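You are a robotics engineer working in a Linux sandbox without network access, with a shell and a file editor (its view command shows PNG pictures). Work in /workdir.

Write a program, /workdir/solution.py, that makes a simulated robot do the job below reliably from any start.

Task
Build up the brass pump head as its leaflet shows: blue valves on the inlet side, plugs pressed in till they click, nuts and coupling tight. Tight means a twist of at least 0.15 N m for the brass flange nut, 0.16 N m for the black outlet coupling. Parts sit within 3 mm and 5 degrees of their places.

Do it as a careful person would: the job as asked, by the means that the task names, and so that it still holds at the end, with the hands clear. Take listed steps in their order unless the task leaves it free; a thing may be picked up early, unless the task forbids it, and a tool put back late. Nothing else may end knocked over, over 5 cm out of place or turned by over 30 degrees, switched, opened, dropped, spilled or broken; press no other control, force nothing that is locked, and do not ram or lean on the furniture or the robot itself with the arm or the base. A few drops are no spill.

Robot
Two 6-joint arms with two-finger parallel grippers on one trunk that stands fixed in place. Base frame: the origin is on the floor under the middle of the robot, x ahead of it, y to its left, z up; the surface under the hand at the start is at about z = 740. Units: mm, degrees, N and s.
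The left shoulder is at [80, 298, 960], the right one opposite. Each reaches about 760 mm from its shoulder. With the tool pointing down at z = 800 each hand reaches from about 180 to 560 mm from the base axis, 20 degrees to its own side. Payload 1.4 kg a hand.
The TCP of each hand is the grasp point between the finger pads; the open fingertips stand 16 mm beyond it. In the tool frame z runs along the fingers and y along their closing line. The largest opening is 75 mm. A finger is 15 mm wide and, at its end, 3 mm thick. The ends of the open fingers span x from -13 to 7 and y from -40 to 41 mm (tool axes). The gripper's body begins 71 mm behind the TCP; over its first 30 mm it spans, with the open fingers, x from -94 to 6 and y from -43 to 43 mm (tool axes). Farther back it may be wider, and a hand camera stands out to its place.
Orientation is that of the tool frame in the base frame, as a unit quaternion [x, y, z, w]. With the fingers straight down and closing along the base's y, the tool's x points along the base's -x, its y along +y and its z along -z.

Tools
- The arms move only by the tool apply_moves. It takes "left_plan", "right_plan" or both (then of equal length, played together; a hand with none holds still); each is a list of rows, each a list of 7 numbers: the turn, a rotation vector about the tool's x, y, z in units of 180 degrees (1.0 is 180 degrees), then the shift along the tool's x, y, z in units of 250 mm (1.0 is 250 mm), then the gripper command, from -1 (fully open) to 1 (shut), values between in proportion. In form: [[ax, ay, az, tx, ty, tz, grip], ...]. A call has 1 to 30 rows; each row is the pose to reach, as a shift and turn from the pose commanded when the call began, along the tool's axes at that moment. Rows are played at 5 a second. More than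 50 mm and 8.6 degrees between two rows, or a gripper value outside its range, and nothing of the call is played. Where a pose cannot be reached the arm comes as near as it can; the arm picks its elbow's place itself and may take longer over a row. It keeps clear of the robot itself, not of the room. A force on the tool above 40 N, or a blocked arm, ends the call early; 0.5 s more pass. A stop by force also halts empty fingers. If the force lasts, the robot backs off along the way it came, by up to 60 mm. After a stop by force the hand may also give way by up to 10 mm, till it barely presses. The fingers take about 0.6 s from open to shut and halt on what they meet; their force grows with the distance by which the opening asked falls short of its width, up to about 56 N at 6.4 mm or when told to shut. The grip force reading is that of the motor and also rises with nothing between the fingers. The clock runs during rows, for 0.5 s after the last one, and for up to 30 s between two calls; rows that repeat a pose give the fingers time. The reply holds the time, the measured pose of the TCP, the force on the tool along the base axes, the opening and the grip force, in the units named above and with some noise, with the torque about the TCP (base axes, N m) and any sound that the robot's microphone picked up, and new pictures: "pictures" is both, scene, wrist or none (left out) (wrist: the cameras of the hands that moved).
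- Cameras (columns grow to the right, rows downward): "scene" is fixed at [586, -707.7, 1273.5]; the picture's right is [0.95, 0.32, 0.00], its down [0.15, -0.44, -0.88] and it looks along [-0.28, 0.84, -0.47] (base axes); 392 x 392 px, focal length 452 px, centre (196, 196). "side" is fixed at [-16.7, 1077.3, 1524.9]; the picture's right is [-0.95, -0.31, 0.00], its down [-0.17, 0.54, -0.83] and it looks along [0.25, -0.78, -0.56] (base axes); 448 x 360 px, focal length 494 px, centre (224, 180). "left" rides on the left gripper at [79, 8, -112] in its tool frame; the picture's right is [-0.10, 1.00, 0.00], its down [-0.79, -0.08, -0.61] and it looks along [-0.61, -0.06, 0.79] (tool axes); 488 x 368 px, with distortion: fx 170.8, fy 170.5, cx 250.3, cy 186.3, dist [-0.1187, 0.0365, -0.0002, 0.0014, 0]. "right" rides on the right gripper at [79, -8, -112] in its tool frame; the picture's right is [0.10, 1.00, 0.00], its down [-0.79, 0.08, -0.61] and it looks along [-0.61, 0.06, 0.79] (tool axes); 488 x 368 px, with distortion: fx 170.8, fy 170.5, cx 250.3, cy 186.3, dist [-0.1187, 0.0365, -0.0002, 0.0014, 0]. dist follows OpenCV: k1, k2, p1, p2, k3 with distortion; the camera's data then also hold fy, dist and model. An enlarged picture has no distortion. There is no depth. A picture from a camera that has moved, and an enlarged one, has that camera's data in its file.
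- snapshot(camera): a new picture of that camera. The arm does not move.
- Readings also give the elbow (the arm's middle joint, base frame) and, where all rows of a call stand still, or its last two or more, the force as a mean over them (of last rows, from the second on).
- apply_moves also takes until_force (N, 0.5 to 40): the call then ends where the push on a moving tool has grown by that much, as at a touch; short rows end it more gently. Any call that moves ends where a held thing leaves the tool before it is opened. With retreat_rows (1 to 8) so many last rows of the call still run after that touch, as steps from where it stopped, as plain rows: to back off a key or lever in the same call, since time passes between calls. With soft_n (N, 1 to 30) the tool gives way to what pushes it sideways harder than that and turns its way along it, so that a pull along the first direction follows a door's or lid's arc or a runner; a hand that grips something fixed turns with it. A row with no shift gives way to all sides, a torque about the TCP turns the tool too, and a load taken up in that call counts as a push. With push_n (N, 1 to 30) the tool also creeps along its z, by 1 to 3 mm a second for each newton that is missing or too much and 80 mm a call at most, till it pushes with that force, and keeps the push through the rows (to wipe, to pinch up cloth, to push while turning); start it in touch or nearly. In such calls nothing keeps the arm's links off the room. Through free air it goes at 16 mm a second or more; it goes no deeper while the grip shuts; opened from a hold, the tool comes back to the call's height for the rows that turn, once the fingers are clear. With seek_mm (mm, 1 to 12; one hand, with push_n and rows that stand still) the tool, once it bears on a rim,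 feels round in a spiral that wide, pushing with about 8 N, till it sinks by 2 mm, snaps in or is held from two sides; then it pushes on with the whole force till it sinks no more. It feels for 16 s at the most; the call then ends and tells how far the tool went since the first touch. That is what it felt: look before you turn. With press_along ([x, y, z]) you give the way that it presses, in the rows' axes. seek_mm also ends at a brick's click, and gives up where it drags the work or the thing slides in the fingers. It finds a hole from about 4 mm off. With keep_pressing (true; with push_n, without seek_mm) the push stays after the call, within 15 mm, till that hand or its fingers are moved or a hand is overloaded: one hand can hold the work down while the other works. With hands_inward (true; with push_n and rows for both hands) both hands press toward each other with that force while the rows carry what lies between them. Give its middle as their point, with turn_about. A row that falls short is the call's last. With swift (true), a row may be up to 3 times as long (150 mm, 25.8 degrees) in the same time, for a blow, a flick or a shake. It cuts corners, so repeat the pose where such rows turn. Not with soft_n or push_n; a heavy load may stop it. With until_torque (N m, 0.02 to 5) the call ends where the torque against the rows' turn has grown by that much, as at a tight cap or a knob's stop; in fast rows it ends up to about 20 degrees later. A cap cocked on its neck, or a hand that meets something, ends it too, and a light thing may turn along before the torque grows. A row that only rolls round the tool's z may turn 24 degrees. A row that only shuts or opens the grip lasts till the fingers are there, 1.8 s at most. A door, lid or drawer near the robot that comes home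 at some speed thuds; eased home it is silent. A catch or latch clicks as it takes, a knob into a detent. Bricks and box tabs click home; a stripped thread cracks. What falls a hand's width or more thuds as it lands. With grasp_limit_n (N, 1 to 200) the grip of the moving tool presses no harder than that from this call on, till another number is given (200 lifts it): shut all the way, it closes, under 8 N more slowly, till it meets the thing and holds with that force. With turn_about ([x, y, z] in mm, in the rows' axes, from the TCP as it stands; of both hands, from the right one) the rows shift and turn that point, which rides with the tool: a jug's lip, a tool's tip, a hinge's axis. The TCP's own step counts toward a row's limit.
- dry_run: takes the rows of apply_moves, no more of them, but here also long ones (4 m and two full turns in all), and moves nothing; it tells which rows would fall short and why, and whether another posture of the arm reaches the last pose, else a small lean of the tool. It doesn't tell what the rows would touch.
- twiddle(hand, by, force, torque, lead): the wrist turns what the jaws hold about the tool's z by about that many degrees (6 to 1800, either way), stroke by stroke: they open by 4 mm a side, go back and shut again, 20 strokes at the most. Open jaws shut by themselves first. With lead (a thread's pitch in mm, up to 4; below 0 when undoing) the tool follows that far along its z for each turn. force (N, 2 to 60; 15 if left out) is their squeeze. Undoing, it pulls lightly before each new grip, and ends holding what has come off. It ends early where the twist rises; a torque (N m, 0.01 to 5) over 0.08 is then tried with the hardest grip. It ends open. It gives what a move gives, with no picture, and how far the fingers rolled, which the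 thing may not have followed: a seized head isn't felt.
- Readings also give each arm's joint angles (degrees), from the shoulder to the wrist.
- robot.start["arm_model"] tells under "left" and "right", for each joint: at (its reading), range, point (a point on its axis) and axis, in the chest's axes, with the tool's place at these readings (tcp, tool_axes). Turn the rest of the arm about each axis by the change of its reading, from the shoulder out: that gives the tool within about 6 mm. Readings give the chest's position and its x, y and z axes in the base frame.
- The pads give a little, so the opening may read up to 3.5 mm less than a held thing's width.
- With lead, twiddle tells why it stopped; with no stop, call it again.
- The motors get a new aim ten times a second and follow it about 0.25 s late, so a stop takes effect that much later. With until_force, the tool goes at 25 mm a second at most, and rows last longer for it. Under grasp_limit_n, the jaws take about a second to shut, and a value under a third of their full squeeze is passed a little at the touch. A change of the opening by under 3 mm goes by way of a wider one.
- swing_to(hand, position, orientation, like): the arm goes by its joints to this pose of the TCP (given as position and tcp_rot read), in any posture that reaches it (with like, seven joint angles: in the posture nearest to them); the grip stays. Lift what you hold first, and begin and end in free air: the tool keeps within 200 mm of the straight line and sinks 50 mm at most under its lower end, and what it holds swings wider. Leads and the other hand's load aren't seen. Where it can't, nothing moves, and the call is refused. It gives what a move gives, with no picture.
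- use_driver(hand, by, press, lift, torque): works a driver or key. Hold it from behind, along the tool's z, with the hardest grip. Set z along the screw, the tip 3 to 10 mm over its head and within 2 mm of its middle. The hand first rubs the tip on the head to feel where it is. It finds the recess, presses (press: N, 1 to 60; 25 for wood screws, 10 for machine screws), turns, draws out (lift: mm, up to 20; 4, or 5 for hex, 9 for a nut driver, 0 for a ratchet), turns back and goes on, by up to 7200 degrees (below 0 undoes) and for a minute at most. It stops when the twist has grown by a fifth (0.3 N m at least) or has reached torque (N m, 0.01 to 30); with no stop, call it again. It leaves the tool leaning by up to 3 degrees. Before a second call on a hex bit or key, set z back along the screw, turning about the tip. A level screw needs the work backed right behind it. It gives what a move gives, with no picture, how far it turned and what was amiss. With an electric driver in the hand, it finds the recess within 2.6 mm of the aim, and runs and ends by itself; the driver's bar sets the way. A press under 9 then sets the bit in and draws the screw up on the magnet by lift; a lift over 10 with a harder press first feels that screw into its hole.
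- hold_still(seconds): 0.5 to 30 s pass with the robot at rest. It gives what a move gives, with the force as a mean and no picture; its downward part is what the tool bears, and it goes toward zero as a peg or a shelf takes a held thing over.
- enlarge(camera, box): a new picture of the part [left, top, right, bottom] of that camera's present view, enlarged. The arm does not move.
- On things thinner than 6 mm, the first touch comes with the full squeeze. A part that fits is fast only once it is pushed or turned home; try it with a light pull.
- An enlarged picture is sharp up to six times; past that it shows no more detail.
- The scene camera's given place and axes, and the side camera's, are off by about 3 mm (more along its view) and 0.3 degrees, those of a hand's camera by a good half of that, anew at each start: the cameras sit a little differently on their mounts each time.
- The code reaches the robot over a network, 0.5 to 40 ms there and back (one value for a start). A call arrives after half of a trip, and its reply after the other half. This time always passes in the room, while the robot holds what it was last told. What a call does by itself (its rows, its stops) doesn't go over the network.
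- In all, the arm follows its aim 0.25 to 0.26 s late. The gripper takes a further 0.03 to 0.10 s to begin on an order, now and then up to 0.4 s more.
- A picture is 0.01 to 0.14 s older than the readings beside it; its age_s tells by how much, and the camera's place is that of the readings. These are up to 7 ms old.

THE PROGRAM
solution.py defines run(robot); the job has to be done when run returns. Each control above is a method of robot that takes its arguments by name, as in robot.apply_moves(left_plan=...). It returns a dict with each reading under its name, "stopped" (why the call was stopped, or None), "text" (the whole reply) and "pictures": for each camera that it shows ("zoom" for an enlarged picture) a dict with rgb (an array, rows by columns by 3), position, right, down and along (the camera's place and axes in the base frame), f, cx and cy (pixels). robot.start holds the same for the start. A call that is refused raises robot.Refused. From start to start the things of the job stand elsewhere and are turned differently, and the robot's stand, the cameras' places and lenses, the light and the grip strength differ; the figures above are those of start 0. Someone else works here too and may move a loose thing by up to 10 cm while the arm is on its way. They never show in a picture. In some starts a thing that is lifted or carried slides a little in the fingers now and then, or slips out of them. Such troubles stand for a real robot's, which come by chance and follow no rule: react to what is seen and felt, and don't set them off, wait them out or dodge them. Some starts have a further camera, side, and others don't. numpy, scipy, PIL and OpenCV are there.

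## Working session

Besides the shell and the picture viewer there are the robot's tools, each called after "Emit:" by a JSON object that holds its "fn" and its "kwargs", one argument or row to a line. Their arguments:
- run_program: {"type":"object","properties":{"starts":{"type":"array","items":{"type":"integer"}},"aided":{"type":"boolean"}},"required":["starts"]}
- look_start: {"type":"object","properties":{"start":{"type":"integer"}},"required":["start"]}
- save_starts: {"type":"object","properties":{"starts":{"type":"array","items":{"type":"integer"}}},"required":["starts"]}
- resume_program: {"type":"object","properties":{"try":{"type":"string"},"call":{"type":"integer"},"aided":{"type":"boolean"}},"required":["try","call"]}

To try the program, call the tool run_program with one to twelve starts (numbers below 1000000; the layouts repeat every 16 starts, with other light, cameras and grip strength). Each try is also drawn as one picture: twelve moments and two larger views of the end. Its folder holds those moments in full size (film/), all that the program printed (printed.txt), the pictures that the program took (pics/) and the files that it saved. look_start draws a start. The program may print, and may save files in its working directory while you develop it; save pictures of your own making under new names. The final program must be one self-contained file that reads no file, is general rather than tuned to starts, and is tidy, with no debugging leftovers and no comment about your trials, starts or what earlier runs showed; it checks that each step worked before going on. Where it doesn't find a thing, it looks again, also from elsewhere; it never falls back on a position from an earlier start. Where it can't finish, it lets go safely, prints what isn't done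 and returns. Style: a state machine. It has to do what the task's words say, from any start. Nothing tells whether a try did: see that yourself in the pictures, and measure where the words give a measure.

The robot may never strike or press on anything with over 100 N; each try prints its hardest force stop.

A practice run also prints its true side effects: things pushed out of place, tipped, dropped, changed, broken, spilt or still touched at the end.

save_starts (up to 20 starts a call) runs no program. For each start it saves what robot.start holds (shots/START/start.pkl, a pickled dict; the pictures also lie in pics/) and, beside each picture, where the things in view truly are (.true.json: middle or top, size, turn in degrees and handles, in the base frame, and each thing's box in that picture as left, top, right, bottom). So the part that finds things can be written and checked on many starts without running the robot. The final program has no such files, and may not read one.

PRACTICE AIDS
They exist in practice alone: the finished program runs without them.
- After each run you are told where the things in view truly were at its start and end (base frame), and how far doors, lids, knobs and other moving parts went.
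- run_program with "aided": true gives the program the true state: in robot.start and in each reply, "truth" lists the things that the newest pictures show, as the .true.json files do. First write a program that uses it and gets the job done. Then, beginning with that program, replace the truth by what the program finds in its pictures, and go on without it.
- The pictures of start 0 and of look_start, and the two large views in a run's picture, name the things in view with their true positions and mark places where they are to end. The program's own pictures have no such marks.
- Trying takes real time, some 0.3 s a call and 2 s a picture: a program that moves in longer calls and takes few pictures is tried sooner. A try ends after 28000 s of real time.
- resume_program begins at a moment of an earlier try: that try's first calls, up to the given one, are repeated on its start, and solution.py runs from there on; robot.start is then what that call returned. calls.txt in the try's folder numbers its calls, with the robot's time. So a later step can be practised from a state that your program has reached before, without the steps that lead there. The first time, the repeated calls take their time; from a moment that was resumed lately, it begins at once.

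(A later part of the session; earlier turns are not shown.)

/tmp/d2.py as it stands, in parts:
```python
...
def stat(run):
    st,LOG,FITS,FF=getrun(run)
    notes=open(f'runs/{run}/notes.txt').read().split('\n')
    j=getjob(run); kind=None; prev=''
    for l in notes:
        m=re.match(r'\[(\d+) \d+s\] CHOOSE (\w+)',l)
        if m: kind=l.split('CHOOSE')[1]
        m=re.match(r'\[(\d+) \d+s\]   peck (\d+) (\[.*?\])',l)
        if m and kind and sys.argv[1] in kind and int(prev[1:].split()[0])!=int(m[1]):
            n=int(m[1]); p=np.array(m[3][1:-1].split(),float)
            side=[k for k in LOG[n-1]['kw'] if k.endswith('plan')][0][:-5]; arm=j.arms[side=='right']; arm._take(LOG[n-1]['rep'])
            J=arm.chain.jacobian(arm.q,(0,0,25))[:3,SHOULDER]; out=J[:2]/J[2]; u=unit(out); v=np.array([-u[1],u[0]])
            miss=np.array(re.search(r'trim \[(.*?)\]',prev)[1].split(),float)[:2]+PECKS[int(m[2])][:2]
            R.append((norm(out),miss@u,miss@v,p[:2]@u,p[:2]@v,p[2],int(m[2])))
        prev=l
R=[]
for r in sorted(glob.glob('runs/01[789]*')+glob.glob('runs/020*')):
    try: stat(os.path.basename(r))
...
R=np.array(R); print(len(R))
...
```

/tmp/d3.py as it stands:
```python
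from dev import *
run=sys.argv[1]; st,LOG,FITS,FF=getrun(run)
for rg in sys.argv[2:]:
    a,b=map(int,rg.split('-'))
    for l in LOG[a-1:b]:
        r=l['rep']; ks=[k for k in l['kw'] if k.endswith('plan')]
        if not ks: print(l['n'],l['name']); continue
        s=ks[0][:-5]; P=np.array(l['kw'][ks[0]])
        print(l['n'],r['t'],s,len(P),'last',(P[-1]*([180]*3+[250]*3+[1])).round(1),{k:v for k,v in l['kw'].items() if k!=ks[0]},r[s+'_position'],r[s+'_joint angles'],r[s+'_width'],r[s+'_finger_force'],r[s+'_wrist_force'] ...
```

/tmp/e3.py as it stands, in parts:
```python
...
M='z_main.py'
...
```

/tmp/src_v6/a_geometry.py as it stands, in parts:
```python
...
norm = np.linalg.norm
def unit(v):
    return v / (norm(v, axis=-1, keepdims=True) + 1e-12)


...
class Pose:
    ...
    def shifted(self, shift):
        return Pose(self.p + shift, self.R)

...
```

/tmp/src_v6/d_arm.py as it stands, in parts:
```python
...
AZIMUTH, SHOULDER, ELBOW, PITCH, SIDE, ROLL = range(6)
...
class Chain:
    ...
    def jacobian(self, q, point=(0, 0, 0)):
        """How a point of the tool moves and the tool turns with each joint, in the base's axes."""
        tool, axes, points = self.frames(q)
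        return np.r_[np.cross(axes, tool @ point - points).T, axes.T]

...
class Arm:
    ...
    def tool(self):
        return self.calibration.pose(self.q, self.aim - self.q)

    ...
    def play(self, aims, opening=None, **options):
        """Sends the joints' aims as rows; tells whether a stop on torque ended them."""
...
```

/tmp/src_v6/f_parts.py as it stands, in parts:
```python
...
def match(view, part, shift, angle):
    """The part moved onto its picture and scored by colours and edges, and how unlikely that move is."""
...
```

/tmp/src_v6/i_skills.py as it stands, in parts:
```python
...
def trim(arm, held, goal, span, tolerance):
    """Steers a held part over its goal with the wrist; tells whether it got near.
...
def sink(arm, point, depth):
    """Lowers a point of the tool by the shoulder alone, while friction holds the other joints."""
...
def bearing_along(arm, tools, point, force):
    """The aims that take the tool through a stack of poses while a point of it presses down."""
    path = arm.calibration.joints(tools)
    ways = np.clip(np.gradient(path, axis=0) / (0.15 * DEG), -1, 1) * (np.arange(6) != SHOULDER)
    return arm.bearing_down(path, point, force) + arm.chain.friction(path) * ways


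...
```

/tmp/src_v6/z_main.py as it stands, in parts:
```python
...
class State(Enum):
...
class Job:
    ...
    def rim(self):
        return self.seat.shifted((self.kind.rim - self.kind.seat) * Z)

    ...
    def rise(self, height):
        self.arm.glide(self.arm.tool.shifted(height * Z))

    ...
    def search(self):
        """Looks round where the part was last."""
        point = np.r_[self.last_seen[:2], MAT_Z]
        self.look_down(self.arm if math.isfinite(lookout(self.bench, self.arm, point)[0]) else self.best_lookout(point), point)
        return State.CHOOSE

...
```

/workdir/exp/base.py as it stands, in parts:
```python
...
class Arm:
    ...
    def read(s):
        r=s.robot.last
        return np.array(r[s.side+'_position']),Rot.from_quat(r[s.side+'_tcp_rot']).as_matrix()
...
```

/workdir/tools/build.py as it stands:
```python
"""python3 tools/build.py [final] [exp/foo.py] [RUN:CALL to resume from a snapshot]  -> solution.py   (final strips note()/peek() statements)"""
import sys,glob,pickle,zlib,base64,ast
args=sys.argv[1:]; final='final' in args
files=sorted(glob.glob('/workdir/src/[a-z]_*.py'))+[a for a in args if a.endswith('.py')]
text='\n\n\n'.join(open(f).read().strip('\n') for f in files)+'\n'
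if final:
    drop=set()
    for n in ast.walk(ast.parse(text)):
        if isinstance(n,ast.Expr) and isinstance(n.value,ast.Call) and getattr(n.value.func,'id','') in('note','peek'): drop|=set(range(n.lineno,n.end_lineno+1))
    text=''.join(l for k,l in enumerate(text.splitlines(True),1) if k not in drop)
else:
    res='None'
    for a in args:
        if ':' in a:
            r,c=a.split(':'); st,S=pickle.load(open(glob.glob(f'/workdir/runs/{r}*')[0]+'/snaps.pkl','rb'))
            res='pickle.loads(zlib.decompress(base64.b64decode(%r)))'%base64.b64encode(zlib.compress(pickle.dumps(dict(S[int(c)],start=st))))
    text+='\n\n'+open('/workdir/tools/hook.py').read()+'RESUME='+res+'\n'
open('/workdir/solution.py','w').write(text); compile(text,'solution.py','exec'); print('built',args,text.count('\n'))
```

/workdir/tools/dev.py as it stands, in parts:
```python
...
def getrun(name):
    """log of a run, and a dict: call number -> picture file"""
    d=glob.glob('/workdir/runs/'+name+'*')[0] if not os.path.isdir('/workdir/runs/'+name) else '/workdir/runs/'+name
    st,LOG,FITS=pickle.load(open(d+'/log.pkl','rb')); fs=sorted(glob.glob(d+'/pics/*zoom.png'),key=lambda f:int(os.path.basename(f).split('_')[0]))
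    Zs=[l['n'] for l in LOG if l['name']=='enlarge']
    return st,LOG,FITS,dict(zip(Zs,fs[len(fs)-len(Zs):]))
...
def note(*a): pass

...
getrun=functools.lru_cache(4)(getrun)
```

View /workdir/runs/022_start104/film.png

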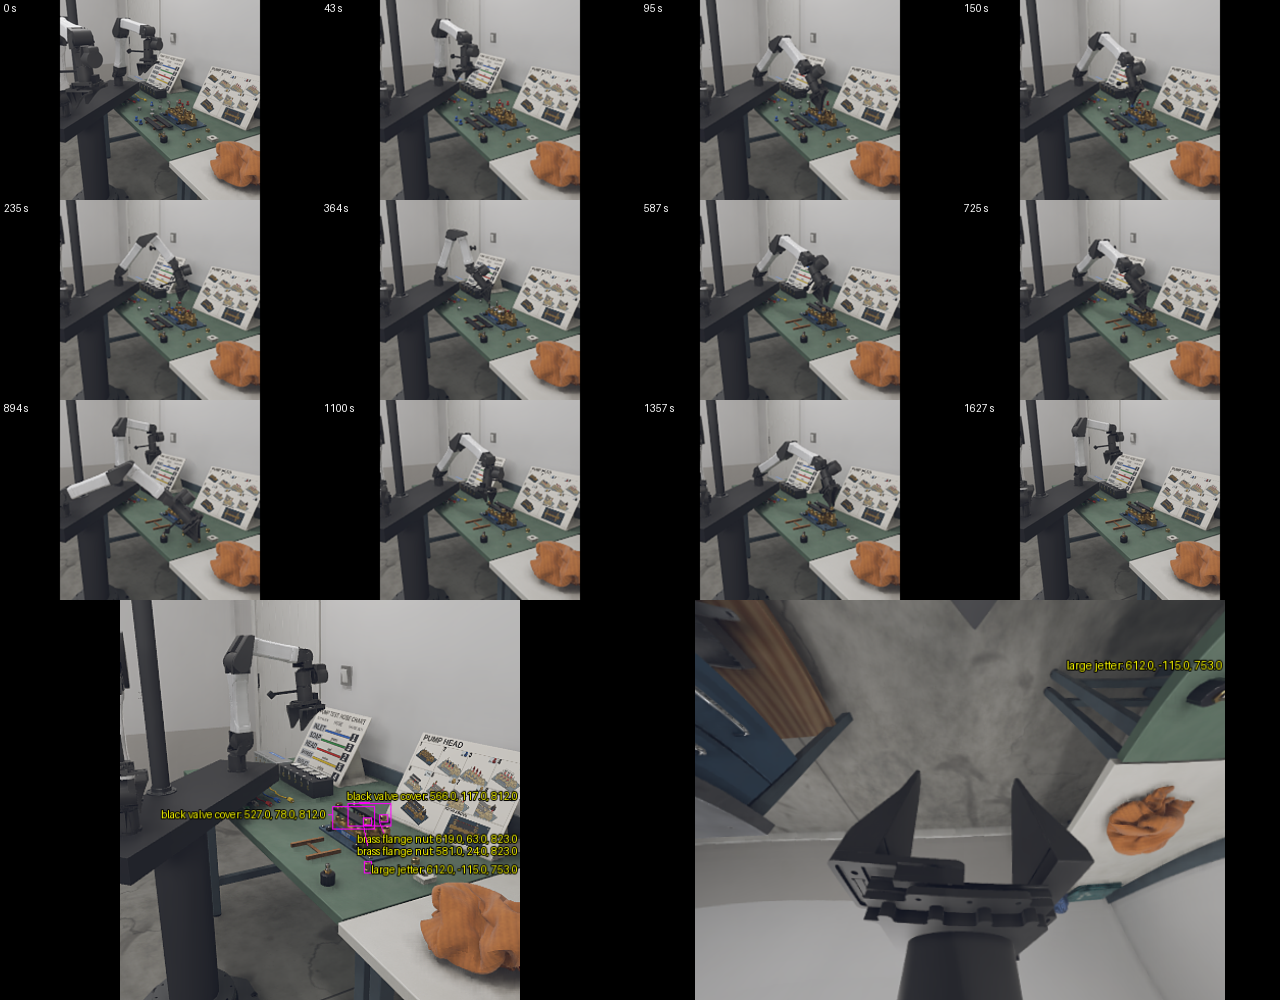

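```bash
cd /workdir && awk '/CHOOSE plug/{c++} /CHOOSE cover/{exit} c>=1' runs/022_start87/notes.txt | grep "CHOOSE\|peck\|MISHAP\|press 19\|snap$\|  plan" | grep -v ">>" | awk '{ if ($3=="peck") printf "%s p%s %s %s %s; ",$1,$4,$5,$6,$7; else if ($3=="press") printf "<%s %s %s> ",$4,$5,$6; else print "\n" substr($0,1,90)}' | grep -v "^$" | cut -c1-700
```

```text
[208 286s] CHOOSE plug (-27.0, -43.0)
[208 286s]   plan left 7.43 [-24. 74. 46. 6. 5. 1.] lean 50
[214 298s]   plan left 7.22 [-24. 75. 44. 7. 5. 0.] lean 50
[226 p0 [4.1 -4.87 6.94]; [233 p1 [1.23 -0.41 4.36]; [239 p2 [5.94 -3.55 7.04]; [246 p3 [0.32 1.83 -3.12]; [252 p4 [-0.71 -0.22 -2.79]; [256 p5 [0.01 0.41 -7.06]; <10 42.66 snap> 
[263 369s] CHOOSE plug (-27.0, 0.0)
[263 369s]   plan left 5.72 [-29. 27. 133. -24. 1. -3.] lean 40
[267 373s]   plan left 5.28 [-28. 27. 133. -24. 1. -2.] lean 40
[278 p0 [-0.16 0.85 -2.81]; [284 p1 [-0.06 0.82 -4.7]; <10 43.77 snap> 
[291 407s] CHOOSE plug (-27.0, 43.0)
[291 407s]   plan right 5.99 [50. 42. 100. 8. -6. -13.] lean 30
[297 419s]   plan right 5.40 [50. 42. 100. 9. -5. -13.] lean 30
[306 p0 [0.4 0.2 -6.86]; <10 46.18 snap> 
[313 442s] CHOOSE plug (27.0, -43.0)
[313 442s]   plan left 6.51 [-8. 34. 131. -38. 5. 1.] lean 50
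[320 452s]   plan left 5.89 [-8. 34. 131. -38. 5. 1.] lean 50
[331 p0 [0.86 0.61 -2.98]; [338 p1 [3.58 -3.42 6.94]; [345 p2 [1.06 1.1 -3.2]; [352 p3 [-0.09 -0.18 -3.65]; 
[356 510s] MISHAP the left arm was stopped: stopped in row 3 (left hand): the arm was bloc
[366 524s] CHOOSE plug (27.0, -43.0)
[366 524s]   plan left 6.56 [-22. 30. 138. -40. 17. 11.] lean 50
[372 529s]   plan left 5.99 [-22. 30. 138. -40. 17. 11.] lean 50
[383 p0 [1.64 -2.27 6.63]; [390 p1 [1.54 -1.04 4.99]; [396 p2 [5.19 -4.63 7.15]; [405 p3 [-0.49 1.27 -5.86]; 
[409 588s] MISHAP the left arm was stopped: stopped in row 3 (left hand): the arm was bloc
[419 602s] CHOOSE plug (27.0, -43.0)
[419 602s]   plan left 6.57 [-22. 30. 137. -39. 18. 12.] lean 50
[425 608s]   plan left 5.99 [-22. 30. 138. -40. 18. 12.] lean 50
[436 p0 [1.05 -0.85 5.59]; [442 p1 [3.63 -3.64 7.2]; [449 p2 [2.84 -1.56 6.54]; [458 p3 [-0.73 1.02 -3.05]; [464 p4 [-1.15 0.34 -2.91]; [470 p5 [4.65 -4.14 6.94]; [475 p6 [1.66 1.18 -2.13]; [480 p7 [0.68 2.12 -2.24]; [485 p8 [-2.27 2.02 -1.3]; [490 p9 [0.83 -1.37 4.91]; [497 p10 [2.06 -4.65 6.49]; [503 p11 [3.66 -3.18 6.46]; 
[503 728s] MISHAP the plug doesn't go in
[513 742s] CHOOSE plug (27.0, -43.0)
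[513 742s]   plan left 6.57 [-22. 30. 137. -40. 17. 11.] lean 50
[519 747s]   plan left 5.99 [-22. 30. 138. -40. 17. 11.] lean 50
[530 p0 [3.89 -4.26 6.81]; [538 p1 [-0.27 1.47 -2.57]; [547 p2 [4.21 -1.15 6.47]; [553 p3 [0.19 2.66 -2.02]; [559 p4 [2.15 -2.99 6.88]; [563 p5 [-0.2 0.09 -4.97]; 
[567 824s] MISHAP the left arm was stopped: stopped in row 3 (left hand): the arm was bloc
[577 837s] CHOOSE plug (27.0, -43.0)
[577 837s]   plan left 6.57 [-22. 30. 137. -39. 17. 11.] lean 50
[583 843s]   plan left 6.00 [-22. 30. 138. -40. 17. 11.] lean 50
[594 p0 [4.34 -4.15 7.21]; [601 p1 [0.29 1.42 -6.91]; 
[605 879s] MISHAP the left arm was stopped: stopped in row 3 (left hand): the arm was bloc
[615 893s] CHOOSE plug (27.0, -43.0)
[615 893s]   plan left 6.57 [-23. 30. 137. -39. 17. 11.] lean 50
[621 898s]   plan left 6.00 [-22. 30. 138. -40. 17. 11.] lean 50
[632 p0 [1.55 -0.67 5.83]; [638 p1 [-0.86 0.94 -4.24]; <10 42.08 snap> 
[645 935s] CHOOSE plug (27.0, 0.0)
[645 935s]   plan right 6.22 [54. 56. 77. 7. -4. -8.] lean 40
[651 949s]   plan right 5.59 [54. 57. 76. 7. -4. -8.] lean 40
[663 p0 [0.15 1.8 -2.88]; [669 p1 [1.22 0.56 -3.01]; [675 p2 [1.66 -0.85 -7.09]; <10 45.31 snap> 
[682 995s] CHOOSE plug (27.0, 43.0)
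[682 995s]   plan left 7.14 [-7. 58. 79. -10. -5. -8.] lean 50
[688 1006s]   plan left 6.60 [-7. 58. 80. -11. -6. -8.] lean 50
[702 p0 [0.67 0.34 4.7]; [708 p1 [1.18 -1.33 5.47]; [717 p2 [2.09 -1.97 6.1]; [726 p3 [-0.69 2.01 -1.82]; [735 p4 [0.66 -3.06 6.94]; [739 p5 [2.16 -0.03 5.06]; [748 p6 [6.26 -1.83 6.87]; [757 p7 [0.22 2.69 -2.37]; [766 p8 [0.14 0.11 4.99]; [775 p9 [-1.71 -2.82 6.8]; [784 p10 [-0.27 -4.71 6.52]; [792 p11 [3.4 -4.03 6.68]; 
[792 1170s] MISHAP the plug doesn't go in
[803 1184s] CHOOSE plug (27.0, 43.0)
[803 1184s]   plan right 6.24 [49. 42. 104. -7. 3. -1.] lean 40
[809 1198s]   plan right 5.63 [50. 42. 104. -7. 3. -0.] lean 40
[818 p0 [2.47 1.17 5.49]; [822 p1 [-0.18 1.03 -6.87]; <10 45.39 snap> 
```

```bash
cd /workdir && ./py /tmp/d3.py 022_start87 352-357 405-409 638-642 256-260 | cut -c1-230; grep -h "  press" runs/022*/notes.txt | awk '$6=="snap"{c[$4]++} END{for(k in c) print k,c[k]}' | sort -n; grep -c "press 19 [0-9.]* $" runs/022*/notes.txt | tr '\n' ' '
```

```text
352 505.2 left 6 last [-0.   2.8 -0.3 29.1  1.4 12.7  1. ] {} [572.6, -114.7, 839.3] [37.6, 61.1, 0.0, 58.7, 6.9, 84.5, -0.1] 26.4 52.0 [-4.6, 3.4, 1.5] None
353 506.4 left 3 last [-0.5  7.8 -0.4 50.1  1.5  4.   1. ] {} [572.0, -114.4, 833.4] [37.6, 61.7, 0.0, 58.7, 6.7, 84.4, -0.1] 26.4 51.9 [-6.1, 4.3, 5.3] None
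354 507.5 left 3 last [-0.1  5.6 -0.5 38.   1.1  8.   1. ] {} [571.8, -114.6, 830.9] [37.6, 62.0, 0.0, 58.6, 6.8, 84.4, -0.1] 26.4 51.8 [0.1, 0.7, 8.9] None
355 509.1 left 3 last [-0.2  5.4 -0.4 34.3  0.9  6.9  1. ] {} [572.1, -115.2, 834.3] [37.6, 61.7, 0.0, 58.7, 6.6, 84.5, -0.1] 26.4 52.1 [-3.4, 3.2, 2.7] stopped in row 3 (left hand): the arm was blocked; the commanded pose is now 
356 swing_to
357 511.4 left 5 last [ -0.1  -1.7   0.1 -46.3  -2.1 -30.4   1. ] {} [576.1, -116.7, 876.9] [37.6, 58.5, 0.0, 55.9, 10.9, 84.5, -0.2] 26.4 51.9 [-0.7, -0.6, -3.6] None
405 583.6 left 6 last [ 0.7  2.6 -0.2 27.3 -1.3 12.7  1. ] {} [572.2, -113.2, 836.7] [37.5, 61.1, 0.0, 59.1, 6.8, 84.3, -1.3] 26.2 52.5 [-8.4, 6.7, 2.1] None
406 584.7 left 3 last [ 0.2  7.  -0.6 46.8 -0.7  5.8  1. ] {} [571.8, -113.0, 833.2] [37.5, 61.5, 0.0, 59.0, 6.8, 84.2, -1.2] 26.2 51.6 [-5.6, 4.1, 5.6] None
407 585.8 left 3 last [ 0.   5.5 -0.6 35.9  0.3  6.7  1. ] {} [570.8, -113.7, 831.0] [37.6, 61.7, 0.0, 59.0, 6.8, 84.2, -1.2] 26.2 51.9 [-4.3, 2.8, 8.9] None
408 587.5 left 3 last [-0.   5.4 -0.4 34.1 -0.6  6.7  1. ] {} [571.5, -114.5, 834.8] [37.6, 61.4, 0.0, 59.0, 6.6, 84.2, -1.3] 26.2 52.0 [-3.6, 3.4, 2.2] stopped in row 3 (left hand): the arm was blocked; the commanded pose is now 
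409 swing_to
638 928.1 left 6 last [-0.5  3.  -0.4 31.2  3.3 14.4  1. ] {} [571.2, -113.3, 837.8] [37.3, 61.4, 0.0, 57.9, 8.5, 83.4, -0.3] 25.7 52.4 [-6.3, 4.0, 2.4] None
639 929.2 left 3 last [-0.6  7.5 -0.4 49.1  2.2  4.8  1. ] {} [570.8, -112.9, 833.0] [37.3, 61.8, 0.0, 57.9, 8.4, 83.4, -0.3] 25.7 51.9 [-1.1, 0.7, 5.2] None
640 930.4 left 3 last [-0.2  5.5 -0.5 36.6  1.4  7.6  1. ] {} [570.0, -112.7, 830.7] [37.3, 62.1, 0.0, 57.9, 8.4, 83.4, -0.2] 25.7 52.4 [-5.6, 4.1, 8.6] None
641 931.5 left 3 last [-0.2  5.4 -0.6 34.   0.9  6.9  1. ] {} [569.1, -111.9, 827.3] [37.3, 62.3, 0.0, 57.8, 8.7, 83.4, -0.2] 25.7 51.7 [-4.8, 3.4, 13.1] None
642 932.6 left 3 last [   0.4  -17.9    1.9 -110.4   -5.4  -45.9    1. ] {} [571.1, -113.3, 834.1] [37.4, 61.8, 0.0, 57.9, 8.2, 83.6, -0.3] 25.7 52.2 [-4.3, 2.7, 2.9] None
256 361.3 left 6 last [-0.1  1.5 -0.1 12.7  0.8  8.7  1. ] {} [515.2, -115.0, 834.1] [41.6, 51.0, 0.0, 79.0, -2.8, 87.9, 2.2] 25.5 51.9 [-4.5, 3.7, 2.7] None
257 362.4 left 3 last [-0.4  7.1 -0.3 44.7  2.2  2.1  1. ] {} [514.8, -114.5, 832.1] [41.6, 51.2, 0.0, 79.0, -2.7, 87.8, 2.3] 25.5 51.8 [-2.2, 2.1, 6.6] None
258 363.6 left 3 last [-0.2  5.4 -0.3 33.4  1.8  3.9  1. ] {} [514.1, -114.5, 830.0] [41.6, 51.4, 0.0, 79.0, -2.7, 87.8, 2.3] 25.5 51.8 [-4.3, 4.1, 8.7] None
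259 364.7 left 3 last [-0.3  5.3 -0.1 32.6  1.4  4.8  1. ] {} [513.1, -113.9, 827.0] [41.6, 51.6, 0.0, 79.0, -2.5, 87.8, 2.3] 25.5 51.4 [-1.3, 1.0, 12.8] None
260 365.8 left 3 last [   0.7  -17.8    0.6 -106.9   -5.4  -37.7    1. ] {} [515.5, -114.3, 833.1] [41.6, 51.1, 0.0, 78.9, -2.7, 88.0, 2.1] 25.5 52.3 [-0.3, -0.2, 2.3] None
10 63
13 7
runs/022_start104/notes.txt:0 runs/022_start81/notes.txt:0 runs/022_start82/notes.txt:0 runs/022_start84/notes.txt:0 runs/022_start85/notes.txt:0 runs/022_start86/notes.txt:0 runs/022_start87/notes.txt:0 runs/022_start89/notes.txt:0 runs/022_start90/notes.txt:0 runs/022_start91/notes.txt:0 runs/022_start92/notes.txt:0 runs/022_start96/notes.txt:0 
```

```bash
cd /workdir && grep -h ">>.*blocked" runs/0[12]*/notes.txt | cut -c1-220; cat > /tmp/d5.py <<'E'
from dev import *
import re
# commanded-minus-measured distance in presses
for r in sorted(glob.glob('runs/022*')):
    run=os.path.basename(r); st,LOG,FITS,FF=getrun(run); N=open(r+'/notes.txt').read().split('\n'); o=[]
    for l in N:
        m=re.match(r'\[(\d+) \d+s\]   press (\d+) \S+ snap',l)
        if m:
            L=LOG[int(m[1])]; k=[k for k in L['kw'] if k.endswith('plan')][0]; P=np.array(L['kw'][k])[-1]; s=k[:-5]
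            o.append('%s:%.0fmm/%.0f° F%.0f,%.0f'%(m[2],norm(P[3:6])*250,norm(P[:3])*180,LOG[int(m[1])-2]['rep'][s+'_wrist_force'][2],LOG[int(m[1])-1]['rep'][s+'_wrist_force'][2]))
    print(run[9:],*o)
E
./py /tmp/d5.py
```

```text
[355 509s]    >> apply_moves heard: snap | stops so far: 1 | stopped in row 3 (left hand): the arm was blocked; the commanded pose is now the measured one
[408 588s]    >> apply_moves heard: snap | stops so far: 2 | stopped in row 3 (left hand): the arm was blocked; the commanded pose is now the measured one
[566 823s]    >> apply_moves heard: snap | stops so far: 3 | stopped in row 3 (left hand): the arm was blocked; the commanded pose is now the measured one
[604 878s]    >> apply_moves heard: snap | stops so far: 4 | stopped in row 3 (left hand): the arm was blocked; the commanded pose is now the measured one
104 10:74mm/12° F9,12 10:68mm/11° F8,13 10:51mm/8° F8,11 10:90mm/14° F9,13 10:70mm/11° F9,12 10:54mm/8° F8,12
81 10:89mm/15° F10,13 10:61mm/10° F10,13 10:46mm/6° F10,11 10:95mm/15° F11,13 10:79mm/13° F8,12 10:61mm/9° F9,11
82 10:40mm/7° F8,12 10:40mm/5° F8,11 13:43mm/5° F11,15 10:46mm/8° F8,12 10:56mm/9° F8,14 10:41mm/6° F9,11
84 10:44mm/7° F8,12 10:52mm/10° F9,12 13:35mm/3° F12,15 10:49mm/8° F8,12 10:40mm/5° F8,11 10:37mm/5° F10,12
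85 13:37mm/3° F12,15 10:40mm/5° F9,11 10:36mm/5° F9,12 10:54mm/8° F9,13 10:42mm/6° F9,12
86 10:55mm/9° F8,10 10:51mm/8° F10,12 10:75mm/12° F9,11 10:73mm/12° F9,13 10:57mm/9° F8,11
87 10:113mm/18° F9,13 10:96mm/15° F9,12 10:69mm/11° F8,11 10:120mm/18° F9,13 10:87mm/14° F8,12 10:91mm/14° F9,13
89 10:40mm/6° F8,11 13:43mm/5° F12,14 13:37mm/4° F11,15 10:53mm/8° F9,11 10:43mm/6° F9,12 10:38mm/5° F8,11
90 10:82mm/14° F10,12 10:56mm/9° F9,12 10:61mm/10° F9,11 10:90mm/15° F10,12 10:72mm/12° F9,11 10:68mm/11° F9,12
91 10:89mm/15° F8,12 10:70mm/12° F8,12 10:57mm/9° F9,12 10:91mm/14° F8,11 10:87mm/14° F9,12 10:72mm/12° F9,12
92 10:44mm/8° F8,12 10:29mm/3° F9,11 13:32mm/4° F12,14 10:43mm/6° F9,11 10:58mm/10° F8,12 13:64mm/13° F11,15
96 10:44mm/7° F8,12 10:34mm/5° F9,12 10:29mm/3° F9,12 10:49mm/7° F8,11 10:47mm/7° F10,12 10:37mm/5° F8,13
```

```bash
cd /workdir && sed -i "s#sorted(glob.glob('runs/01\[789\]\*')+glob.glob('runs/020\*'))#sorted(glob.glob('runs/019*')+glob.glob('runs/02[02]*'))#" /tmp/d2.py && cat >> /tmp/d2.py <<'E'
for lo,hi in ((0,400),(400,450),(450,500),(500,550),(550,600),(600,700)):
    s=(R[:,7]>lo)&(R[:,7]<=hi)&(R[:,6]<2); print('reach',lo,hi,(s&top).sum(),(s&rim).sum(),(s&ok).sum())
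for lo,hi in ((0,15),(15,25),(25,35),(35,45),(45,60)):
    s=(R[:,8]>lo)&(R[:,8]<=hi)&(R[:,6]<2); print('lean',lo,hi,(s&top).sum(),(s&rim).sum(),(s&ok).sum())
E
sed -i 's/p\[2\],int(m\[2\])))/p[2],int(m[2]),abs(J[2]),180-arm.chain.pose(arm.q).tilt\/DEG))/' /tmp/d2.py; ./py /tmp/d2.py plug; ./py /tmp/d2.py nut 2>/dev/null| grep -v slope;  awk '/CHOOSE nut/{c++} c>=1' runs/022_start86/notes.txt | grep -v "stroke\|start\|TW\|trim\|seated\|>>" | cut -c1-120 | head -90
```

```text
299
top 100 first 45 mean [  0.31   0.48   0.29   3.5    0.01   6.84   1.49 488.46  30.34] sd [ 0.06  0.99  1.    1.81  1.65  2.09  2.14 71.07 12.4 ]
rim 57 first 18 mean [  0.31  -0.67   0.22  -0.1    0.29  -1.79   2.75 500.77  30.32] sd [ 0.05  1.1   1.09  1.07  1.13  1.54  3.03 72.45 12.92]
in 142 first 77 mean [  0.36  -0.09   0.05   0.1    0.1   -6.36   1.04 461.31  21.27] sd [ 0.06  0.69  0.77  0.76  0.76  1.07  1.66 65.09 13.38]
-9 -2 1 6 1
-2 -1 4 16 13
-1 -0.4 7 14 29
-0.4 0 18 7 37
0 0.4 16 5 31
0.4 1 34 2 20
1 2 12 7 11
2 9 8 0 0
slope 0 0.3 28 16 10
slope 0.3 0.35 16 4 36
slope 0.35 0.4 16 6 31
slope 0.4 0.45 5 2 20
slope 0.45 1 0 0 13
reach 0 400 11 1 27
reach 400 450 15 7 32
reach 450 500 13 2 25
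reach 500 550 16 11 21
reach 550 600 7 6 5
reach 600 700 3 1 0
lean 0 15 12 7 43
lean 15 25 16 1 34
lean 25 35 19 10 21
lean 35 45 13 9 9
lean 45 60 5 1 3
232
top 0 first 0 mean [nan nan nan nan nan nan nan nan nan] sd [nan nan nan nan nan nan nan nan nan]
rim 157 first 18 mean [  0.33  -0.    -0.05   0.3   -0.04  -1.45   5.06 418.21  12.24] sd [ 0.04  1.59  1.59  2.01  1.51  1.07  3.53 62.95 16.73]
in 75 first 68 mean [  0.31  -0.01   0.01   0.46   0.12  -5.19   0.19 455.79  22.16] sd [ 0.06  0.57  0.5   0.8   0.81  0.52  0.69 76.26 15.3 ]
-9 -2 0 18 0
-2 -1 0 26 3
-1 -0.4 0 21 13
-0.4 0 0 18 17
0 0.4 0 10 26
0.4 1 0 24 13
1 2 0 21 3
2 9 0 19 0
reach 0 400 0 20 21
reach 400 450 0 3 18
reach 450 500 0 2 14
reach 500 550 0 6 8
reach 550 600 0 1 10
reach 600 700 0 2 1
lean 0 15 0 21 24
lean 15 25 0 4 21
lean 25 35 0 4 14
lean 35 45 0 1 5
lean 45 60 0 4 8
[423 580s] CHOOSE nut (-27.0, -76.0)
[423 580s]   plan right 4.74 [23. 27. 126. 19. -3. -19.] lean 10
[423 580s] APPROACH
[427 585s]   identify nut 0.80 [339.5 -190.3 746.9] tilt 0 heading -19
[427 585s]   plan right 4.26 [22. 27. 126. 19. -3. -18.] lean 10
[427 585s] GRASP
[428 589s]   down [-0.38 1.23 1.69]
[429 590s]   width 17.80
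[431 591s]   held 0.70 [1.3 -1.2 -0.4 -0.8 0.4 -0.1]
[431 591s]     slid 0.70 [1.7 -0.6 -1.3 -1. 0.5 -0.1] 0.65
[431 591s] CARRY
[433 594s]   held 0.76 [-0. 0.1 -0. 0.3 -0. -0.]
[435 596s]   held 0.78 [0.2 0.1 -0. 0.3 -0.3 -0.1]
[441 607s]   peck 0 [0.32 1.27 -5.32] [0.4 -0.04] -0.00 -5.32
[445 610s] ENGAGE
[523 798s] CHOOSE nut (-27.0, 76.0)
[523 798s]   plan right 6.96 [18. 70. 53. 30. -44. -53.] lean 50
[523 798s] APPROACH
[527 800s]   identify nut 0.81 [582.5 -28.9 746.8] tilt 0 heading -36
[527 800s]   plan right 6.93 [18. 71. 50. 33. -44. -55.] lean 50
[527 800s] GRASP
[528 805s]   down [5.13 3.21 9.43]
[530 806s] MISHAP the fingers didn't close on the nut
[530 806s] RECOVER
[531 808s] SEARCH
[535 811s]   identify nut 0.82 [582.6 -28. 746.9] tilt 0 heading -35
[535 811s] CHOOSE nut (-27.0, 76.0)
[535 811s]   plan right 9.77 [15. 76. 47. 45. -34. 114.] lean 36
[535 811s] APPROACH
[539 819s]   identify nut 0.77 [581.8 -26.8 746.9] tilt 0 heading -36
[539 819s]   plan right 12.60 [18. 71. 51. 33. -44. -55.] lean 50
[539 819s] APPROACH
[543 826s]   identify nut 0.82 [582.1 -27.9 746.8] tilt 0 heading -36
[543 826s]   plan right 11.88 [18. 71. 50. 33. -44. -55.] lean 50
[543 826s] GRASP
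[545 832s]   down [-1.1 -1.38 -4.02]
[546 833s]   width 18.00
[548 834s]   held 0.34 [0.1 -0.6 0.5 -1.3 0. 0.]
[548 834s]     slid 0.45 [1.2 -4.5 1.7 -4.4 -1.7 -0.3] 0.42
[548 834s] CARRY
[550 838s]   held 0.63 [2.3 1.7 -0.1 0.2 -0.3 0.4]
[550 838s]     slid 0.64 [0.1 5. -0.5 -0.2 -0.7 0.8] 0.47
[550 838s]   sight 0.71 379 [-0.52 -0.42 1.51]
[552 840s]   held 0.65 [0.1 0.5 -0.1 0.1 -0.4 -0.2]
[552 840s]     slid 0.69 [-2.2 4.4 -0.5 -0.2 -0.6 -0.4] 0.69
[555 846s]   peck 0 [1.64 3.73 0.92] [-0.44 -1.14] -0.00 0.92
[558 849s]   held 0.67 [0.1 0.4 0. 0.2 -0.2 -0.3]
[558 849s]     slid 0.68 [-1.6 2.9 -0.2 0.1 -0.2 -0.4] 0.68
[561 854s]   peck 1 [3.91 2.03 1.52] [-0.81 -0.41] -0.00 1.52
[564 857s]   held 0.70 [-0. 0.3 -0.1 -0. -0.2 -0.3]
[566 861s]   peck 2 [4.42 3.55 0.9] [-0.88 -0.6] -0.00 0.90
[569 864s]   held 0.70 [0.1 0.3 -0. -0.1 0. -0.2]
[569 864s]     slid 0.70 [-1.4 2.1 -0.2 0.1 0.1 -0.5] 0.70
[572 870s]   peck 3 [3.48 4.76 1.21] [-0.57 -0.86] -0.00 1.21
[575 872s]   held 0.70 [-0.4 0. -0. 0. 0.1 -0.3]
[575 872s]     slid 0.70 [-1.3 1.8 -0.1 0.6 0.2 -0.6] 0.70
[576 875s]   peck 4 [1.05 3.06 1.22] [-0.51 -0.41] -0.00 1.22
[579 878s]   held 0.70 [0. 0.2 0. -0. 0.1 -0.3]
[583 885s]   peck 5 [3.06 1.53 1.] [-0.71 -0.42] -0.00 1.00
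[586 888s]   held 0.70 [-0.1 0.2 -0.1 -0. -0.2 -0.2]
[590 895s]   peck 6 [5.87 3.76 1.02] [-1.23 -0.92] -0.00 1.02
[593 898s]   held 0.68 [-0.3 0.1 0. -0.1 0. -0.2]
[593 898s]     slid 0.70 [-1.3 1.6 -0.1 -0.2 0.2 -0.3] 0.70
[596 904s]   peck 7 [4.55 2.17 0.93] [-0.37 -1.39] -0.00 0.93
[599 907s]   held 0.67 [0.1 0.2 0.1 0.3 0.1 -0.2]
[599 907s]     slid 0.68 [-0.8 1.5 -0.1 0.4 0.2 -0.3] 0.68
[603 914s]   peck 8 [0.89 4.38 1.25] [-0.63 -1.09] -0.00 1.25
[606 917s]   held 0.71 [-0.1 0.1 -0.1 0. 0.1 -0.2]
[611 926s]   peck 9 [0.18 0.52 1.04] [-0.29 -0.06] -0.00 1.04
[614 929s]   held 0.72 [-0. 0.2 0. -0.1 -0. -0.2]
[617 934s]   peck 10 [2.45 0.39 1.27] [-0.51 -0.31] -0.00 1.27
[620 937s]   held 0.72 [0. 0.3 -0.1 0.2 -0. -0.2]
[623 943s]   peck 11 [4.36 1.32 1.08] [-0.97 -0.9] -0.00 1.08
[623 943s] MISHAP the nut doesn't go in
[623 943s] RECOVER
[624 944s] SET_DOWN
[624 944s]   spot [290.36 76.16 759.81] 3.83 lean 43.45 tilt 11.86
[627 950s]   set [-0.27 -1.81 1.29]
[629 953s] SEARCH
[633 955s]   identify cover 0.47 [173.3 220.3 758.4] tilt 1 heading 180
[634 955s]   identify nut 0.83 [300.1 85.3 746.9] tilt 0 heading -2
[634 955s] CHOOSE nut (-27.0, 76.0)
[634 955s]   plan left 4.88 [-43. 27. 124. 16. 5. 20.] lean 10
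[634 955s] APPROACH
[640 968s]   identify nut 0.80 [299.7 83.5 746.9] tilt 0 heading -2
[640 968s]   plan left 4.31 [-43. 27. 124. 16. 5. 20.] lean 10
[640 968s] GRASP
[641 973s]   down [0.57 1.29 0.73]
[642 973s]   width 18.00
[644 975s]   held 0.65 [0.8 0.7 -0.1 0.5 0.3 0.2]
```

```bash
cd /workdir && cat > exp/x10.py <<'E'
CAP=99999
TR=dict(n=0)
def _ins(j):
    arm,kind=j.arm,j.kind; v=TR['n']%4; TR['n']+=1; t0=STATE['t']
    pos=lambda:((arm.tool@j.held).p-j.rim.p)
    J=arm.chain.jacobian(arm.q,j.held.p)[:3,SHOULDER]; u=np.r_[unit(J[:2]/J[2]),0]; w=np.cross(Z,u); M=np.array([u,w,Z]); o=[]
    rec=lambda:o.append((M@pos()).round(1))
    if v==0:
        trim(arm,j.held,j.rim.shifted(1.5*Z),0,.8); sink(arm,j.held.p,pos()[2]+11); rec()
    if v==1:
        trim(arm,j.held,j.rim.shifted(7*Z),0,1.3); sink(arm,j.held.p,pos()[2]-2); rec()
        trim(arm,j.held,j.rim,0,.8); rec(); sink(arm,j.held.p,pos()[2]+11); rec()
    if v>=2:
        trim(arm,j.held,j.rim.shifted(6*Z),0,1.0); sink(arm,j.held.p,pos()[2]+6); rec()
        for k in range(3):
            if pos()[2]<-3.3: break
            if v==2: way=unit(-pos()*(X+Y)+.7*u*(k==0)); path=np.outer(np.linspace(0,12,8),way)
            else: path=np.outer(np.r_[np.linspace(0,12,7),np.linspace(8,-10,7),0],[u,w,u][k])
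            arm.play(bearing_along(arm,arm.tool.shifted(path),j.held.p,2)); rec()
    note('TRIAL',v,'IN' if pos()[2]<-3.3 else 'top' if pos()[2]>2 else 'rim',round(STATE['t']-t0),*o,arm.force)
    j.rise(kind.rim+16-j.height)
    if TR['n']>=32: return None
    return State.ALIGN
Job.insert=_ins
E
python3 tools/build.py exp/x10.py 022_start87:313
```

```text
built ['exp/x10.py', '022_start87:313'] 2191
```

Emit:
{"fn": "resume_program", "kwargs": {
  "try": "022_start87",
  "call": 313
}}

```text
start 87: the program ran to its end; ended at 916 s after 283 calls; force stops 0; side effects: ph plug5 is still touched; picture: runs/023_start87/film.png
truly, at the start (base frame, mm): blue check valve middle [465.0, 192.0, 755.0], turned -1.0 degrees; blue check valve middle [436.0, 54.0, 755.0], turned 158.0 degrees; blue check valve middle [506.0, 110.0, 755.0], turned -76.0 degrees; black valve cover middle [380.0, -72.0, 756.0], turned -90.0 degrees; red check valve middle [340.0, 156.0, 755.0], turned 157.0 degrees; red check valve middle [642.0, 131.0, 755.0], turned 77.0 degrees; red check valve middle [321.0, -150.0, 755.0], turned 13.0 degrees; black valve cover middle [430.0, -82.0, 756.0], turned -90.0 degrees; large jetter middle [360.0, -325.0, 753.0], turned -178.0 degrees; valve plug middle [431.0, 103.0, 750.0], turned -130.0 degrees; valve plug middle [691.0, 15.0, 750.0], turned 86.0 degrees; valve plug middle [364.0, 68.0, 750.0], turned 61.0 degrees; brass flange nut middle [584.0, -280.0, 747.0], turned 48.0 degrees; brass flange nut middle [679.0, -183.0, 747.0], turned 23.0 degrees; valve plug middle [688.0, 234.0, 750.0], turned 63.0 degrees; valve plug middle [396.0, 176.0, 750.0], turned 43.0 degrees
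truly, at the end (base frame, mm): blue check valve middle [528.0, -25.0, 789.0], turned -32.0 degrees; blue check valve middle [528.0, -111.0, 789.0], turned 133.0 degrees; blue check valve middle [528.0, -67.0, 789.0], turned -92.0 degrees; black valve cover middle [380.0, -72.0, 756.0], turned -90.0 degrees; red check valve middle [582.0, -25.0, 789.0], turned 109.0 degrees; red check valve middle [582.0, -67.0, 789.0], turned 60.0 degrees; red check valve middle [583.0, -110.0, 789.0], turned 12.0 degrees; black valve cover middle [430.0, -82.0, 756.0], turned -90.0 degrees; large jetter middle [360.0, -325.0, 753.0], turned -178.0 degrees; valve plug middle [528.0, -67.0, 798.0], turned -148.0 degrees; valve plug middle [528.0, -110.0, 798.0], turned 64.0 degrees; valve plug middle [528.0, -24.0, 798.0], turned 59.0 degrees; brass flange nut middle [584.0, -280.0, 747.0], turned 48.0 degrees; brass flange nut middle [679.0, -183.0, 747.0], turned 23.0 degrees; valve plug middle [688.0, 234.0, 750.0], turned 63.0 degrees; valve plug middle [396.0, 176.0, 750.0], turned 43.0 degrees
calls 283 sim 916 real 724 cpu 27
```

```bash
cd /workdir && grep "TRIAL\|MISHAP" runs/023*/notes.txt | cut -d' ' -f3- | sort -s -k2,2 | cut -c1-140
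```

```text
TRIAL 0 rim 9 [0.6 1.1 -2.3] [-5.4 3.4 2.4]
TRIAL 0 top 11 [2.5 -0.1 4.9] [-8.1 5.8 4.9]
TRIAL 0 IN 2 [-0.1 1.1 -7.3] [-9.1 8.1 1.3]
TRIAL 0 top 6 [4.4 -0. 7.1] [-8.4 6.2 3.5]
TRIAL 0 rim 9 [-0.1 -0. -1.8] [-1.7 2.5 2.7]
TRIAL 0 rim 9 [1.4 -0.2 -2.7] [-1.7 2.1 3.6]
TRIAL 0 IN 11 [0.5 -0.3 -5.5] [-5.2 3.4 2.7]
TRIAL 0 IN 11 [-0.1 -1. -6.] [-9.9 8.8 1.7]
TRIAL 1 rim 18 [-1.1 -1.4 6.7] [2.1 -0.4 8.5] [-0.2 -0.1 -2.4] [-6.3 4.6 2.9]
TRIAL 1 IN 8 [1.8 0.4 7.2] [1.8 0.4 7.2] [-0.2 1.2 -6.1] [-7.9 6.2 2.]
TRIAL 1 rim 9 [-0.2 -0.5 5.1] [1.1 -0.6 5.6] [-0.1 -0.5 -2.5] [-3.6 3.7 3.1]
TRIAL 1 rim 16 [0.8 0.8 9.8] [4. -1.1 11.1] [0.8 -0.8 -2.8] [-2.2 2.7 3.2]
TRIAL 1 rim 18 [0.1 -1. 5.] [-0.3 0.1 4.9] [-0.6 -0.4 -1.6] [-10.4 7.5 2.1]
TRIAL 1 rim 16 [-1.2 0.3 -0.8] [0. 0.4 0.8] [0.3 0.4 -2.6] [-2.3 1.3 2.4]
TRIAL 1 IN 11 [1.4 -0.7 8.2] [1.4 -0.7 8.2] [0.3 -0.3 -7.7] [-11.9 9.7 4.5]
TRIAL 1 rim 9 [3. 0.7 8.4] [1.9 0.3 7.7] [0.6 -0.4 -3.1] [-1. 1.1 2.3]
TRIAL 2 IN 8 [-1.2 1.4 -2.4] [0.6 -0.2 -7.6] [-11.4 11. 3.4]
TRIAL 2 IN 8 [-1.1 -0.5 -2.1] [0.5 0. -7.3] [-12.7 9.2 3.1]
TRIAL 2 IN 13 [-0.7 -0.7 -1.4] [1.3 0.4 -6.6] [-13.4 9. 3.6]
TRIAL 2 IN 13 [-2.1 1.1 -0.8] [1.3 0.4 -7.1] [-11.6 10.2 2.9]
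TRIAL 2 IN 8 [-1.5 -1.1 -1.] [1.6 0.7 -7.5] [-13. 8.6 2.]
TRIAL 2 IN 6 [0.2 -0. 0.1] [2.7 0.5 -6.6] [-12. 10.4 1.6]
TRIAL 2 IN 10 [0.4 -0.3 0.2] [2.1 2.3 -6.6] [-13.1 8.4 1.4]
TRIAL 2 top 18 [6.4 0.1 7.4] [7.9 0.2 6.5] [7.9 0.1 6.3] [9.2 0.5 6.6] [7.7 -5.7 5.7]
TRIAL 3 IN 8 [-0.5 -0. -2.7] [-0.6 0.6 -7.9] [-8.7 7.5 1.]
TRIAL 3 IN 8 [-1.2 0.6 -1.2] [-0.7 -0.1 -7.2] [-9. 6.7 1.1]
TRIAL 3 IN 11 [1.9 -0.9 5.8] [-0.4 1. -8.2] [-9.7 6. -0.6]
TRIAL 3 IN 9 [-1. 0.1 -0.6] [-0.5 -0.4 -7.2] [-8.7 7.8 1.1]
TRIAL 3 IN 9 [1.6 0.7 1.] [-0.3 -0.5 -8.9] [-10.2 8.7 0.3]
TRIAL 3 IN 13 [-1.7 0.4 -0.4] [-0.4 0.1 -7.4] [-7.8 8. 0.4]
TRIAL 3 IN 15 [-0.7 -0.2 -1.9] [-0.4 -0.5 -7.] [-9.4 8.3 1.3]
TRIAL 3 IN 9 [-1.3 -0.9 -0.6] [0.1 0.2 -6.4] [-10.4 6.8 1.]
```

```bash
cd /workdir && awk '/CHOOSE coupling/{c++} c>=1' runs/022_start86/notes.txt | grep -v "TW\|trim" | cut -c1-210 | sed -n 14,36p; cat > /tmp/d6.py <<'E'
import re,glob,collections
for r in sorted(glob.glob('runs/022*')):
    N=open(r+'/notes.txt').read().split('\n'); o=[]; kind=''
    for a,b in zip(N,N[1:]):
        if 'CHOOSE' in a: kind=a.split('CHOOSE')[1][1:2]
        m=re.search(r'stroke (\d+) True (\S+) .*\[(.*?)\]$',b)
        if m:
            row=re.search(r'row (\d+)',a); o.append(f"{kind}{float(m[2]):.0f}:{'r'+row[1] if row else '-'}/{m[3].split()[2]}")
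    print(r[14:],*o)
E
python3 /tmp/d6.py
```

```text
[1085 1817s]   held 0.66 [0.2 -0. 0. 0. -0.2 0.]
[1085 1817s]     slid 0.66 [0.1 -0. 0.1 0.1 -0.3 0.] 0.66
[1087 1821s]   peck 0 [0.29 1.55 -8.25] [0.55 -0.34] 0.00 -8.25
[1090 1824s]   seated 0.69 236 [0.37 0.06 5.55]
[1090 1824s] ENGAGE
[1090 1824s]   strokes right [0. 96.07 -83.93] 3.42
[1093 1828s]   seated 0.61 235 [0.26 0.43 5.1]
[1095 1832s]   start [-1.8 -0.2 0.4] 35.20
[1096 1834s]    >> apply_moves stopped in row 5 (right hand): the torque grew by the amount asked; the commanded pose is now the measured one
[1097 1834s]   stroke 1 True 8.98 [-1.6 -0.2 0.3] 35.20 [0.05 0.02 0.09]
[1097 1834s] TIGHTEN
[1143 1877s]   tight False 176.19 5.27
[1147 1886s]   start [-1.8 -1.5 -2.8] 35.20
[1148 1887s]    >> apply_moves stopped in row 4 (right hand): the torque grew by the amount asked; the commanded pose is now the measured one
[1149 1888s]   stroke 2 True 184.11 [-1.6 -2.1 -2.8] 35.20 [-0.01 -0.36 0.12]
[1149 1888s] TIGHTEN
[1195 1931s]   tight False 355.80 4.52
[1198 1939s]   start [-1.9 -0.9 -2.6] 35.00
[1199 1941s]    >> apply_moves stopped in row 5 (right hand): the torque grew by the amount asked; the commanded pose is now the measured one
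[1200 1941s]   stroke 3 True 368.26 [-1.7 -1.9 -2.4] 35.00 [0.03 -0.32 0.09]
[1200 1941s] TIGHTEN
[1245 1983s]   tight False 533.69 3.78
[1248 1991s]   start [-1.8 -1.7 -1.7] 34.80
104 n2065:-/0.28 n2158:-/0.28
81 n2103:-/0.31 n2170:-/-0.02 n2156:-/0.61 c1427:r8/-0.02
82 n347:r5/0.08 n1239:r4/0.09 n1778:r4/0.09 n2047:r11/-0.04 c184:r4/0.09 c372:r4/0.12 c548:r4/0.12 c732:r4/0.11 c910:r4/0.11 c1266:r4/0.1
84 n2154:-/-0.01 n2157:-/0.29 n2071:r5/0.03 c187:r4/0.13 c736:r5/0.15 c914:r4/0.12 c1093:r4/0.1 c1272:r4/0.11 c1442:-/0.06
85 n701:r4/0.03 n2056:-/0.38 n2005:r5/-0.01 n2158:-/0.32 c367:r4/0.1 c549:r4/0.1 c728:r4/0.11 c910:r4/0.1 c1088:r4/0.11 c1273:r5/0.07
86 n2056:-/0.44 c9:r5/0.09 c184:r4/0.12 c368:r5/0.09 c541:r4/0.07 c717:r4/0.11 c899:r4/0.08 c1078:r4/0.1 c1258:r4/0.07
87 n2164:-/0.07 n2050:-/0.28 n2158:-/0.3 n2183:-/0.02 n2158:-/0.3 c1436:-/0.34 c1438:-/-0.02
89 n1443:r5/0.07 n2157:-/0.28 n2208:r4/0.18 n2211:r4/0.13 n2214:r3/0.1 c180:r4/0.08 c368:r4/0.05 c724:r4/0.11 c899:-/0.03 c1077:-/0.02 c1257:-/-0.02 c1437:-/0.03
90 n2043:-/0.28 n2157:-/0.29 n2099:-/0.34 n2158:-/0.3 c1438:-/0.38 c1447:-/0.01
91 n2064:-/0.52 n2238:-/0.02 n2042:-/0.34 c1436:r12/-0.09
92 n719:r5/0.08 n902:r4/0.06 n2029:r8/-0.03 n2159:-/0.3 n2160:-/0.04 c371:r5/0.09 c554:r4/0.1 c729:r4/0.05 c913:r5/0.07 c1094:r5/0.12 c1268:r4/0.11
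96 n2152:-/-0.03 n2004:r5/0. n2299:-/0.08 n1724:-/0.02 n1902:-/-0.04 c190:r4/0.11 c386:r6/0.1 c559:r5/0.1 c734:r5/0.12 c905:-/0.07 c1087:-/0.01 c1266:-/-0.02
```

```bash
cd /workdir && cat > /tmp/d7.py <<'E'
import re,glob,collections,numpy as np,sys
D=collections.defaultdict(list)
for r in sorted(glob.glob(f'runs/{sys.argv[1]}*')):
    N=open(r+'/notes.txt').read().split('\n'); T=collections.defaultdict(float); key=None
    for a in N:
        if 'CHOOSE' in a: key=a.split('CHOOSE')[1].strip()
        m=re.search(r'(stroke \d+|tight) \w+ (\S+)',a)
        if m: T[key]=float(m[2])
        m=re.search(r'\[(\d+).*seated (\S+) (\d+) \[(.*)\]',a)
        if m:
            z=float(m[4].split()[2]); k=key.split(' (')[0]
            e={'nut':max(7.5-T[key]/360*1.25,0),'coupling':max(6-T[key]/360*1.5,0)}.get(k,0); D[k].append((z-e,float(m[2])))
            if abs(z-e)>1.9 or float(m[2])<.52: print(r[14:],m[1],key,round(T[key]),'dz %.1f'%(z-e),m[2],m[3])
for k,v in D.items(): v=np.array(v); print(k,len(v),np.percentile(v[:,0],[0,5,50,95,100]).round(1),np.percentile(v[:,1],[0,5,50]).round(2))
E
python3 /tmp/d7.py 022
```

```text
82 188 red valve (27.0, 43.0) 0 dz 3.5 0.54 54
84 185 red valve (27.0, 43.0) 0 dz 5.1 0.61 56
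85 533 nut (-27.0, -76.0) 1770 dz 2.0 0.68 174
89 201 red valve (27.0, 43.0) 0 dz 4.9 0.55 56
89 608 nut (-27.0, 76.0) 0 dz 2.0 0.71 183
89 972 nut (27.0, 76.0) 2204 dz 2.8 0.73 186
89 975 nut (27.0, 76.0) 2204 dz 2.5 0.73 174
89 989 nut (27.0, 76.0) 2210 dz 3.0 0.75 177
89 992 nut (27.0, 76.0) 2210 dz 2.9 0.74 176
89 1000 nut (27.0, 76.0) 2210 dz 3.8 0.74 166
89 1016 nut (27.0, 76.0) 2212 dz 2.6 0.74 177
89 1019 nut (27.0, 76.0) 2212 dz 3.1 0.74 181
89 1034 nut (27.0, 76.0) 2215 dz 3.0 0.74 182
96 395 cover (27.0, 0) 0 dz -2.1 0.80 316
blue valve 36 [-0.8 -0.6 -0.2  1.   1.1] [0.64 0.72 0.76]
red valve 39 [-0.8 -0.8 -0.2  3.6  5.1] [0.54 0.57 0.69]
plug 72 [0.  0.2 0.4 1.  1.3] [0.61 0.64 0.69]
cover 24 [-2.1 -1.6 -0.7 -0.2  0.1] [0.69 0.69 0.77]
nut 288 [-1.5 -0.6  0.2  1.7  3.8] [0.62 0.69 0.75]
jetter 11 [-0.3 -0.2  0.1  0.9  0.9] [0.68 0.69 0.74]
coupling 47 [-1.9 -1.4 -0.6  0.5  0.6] [0.54 0.58 0.64]
```

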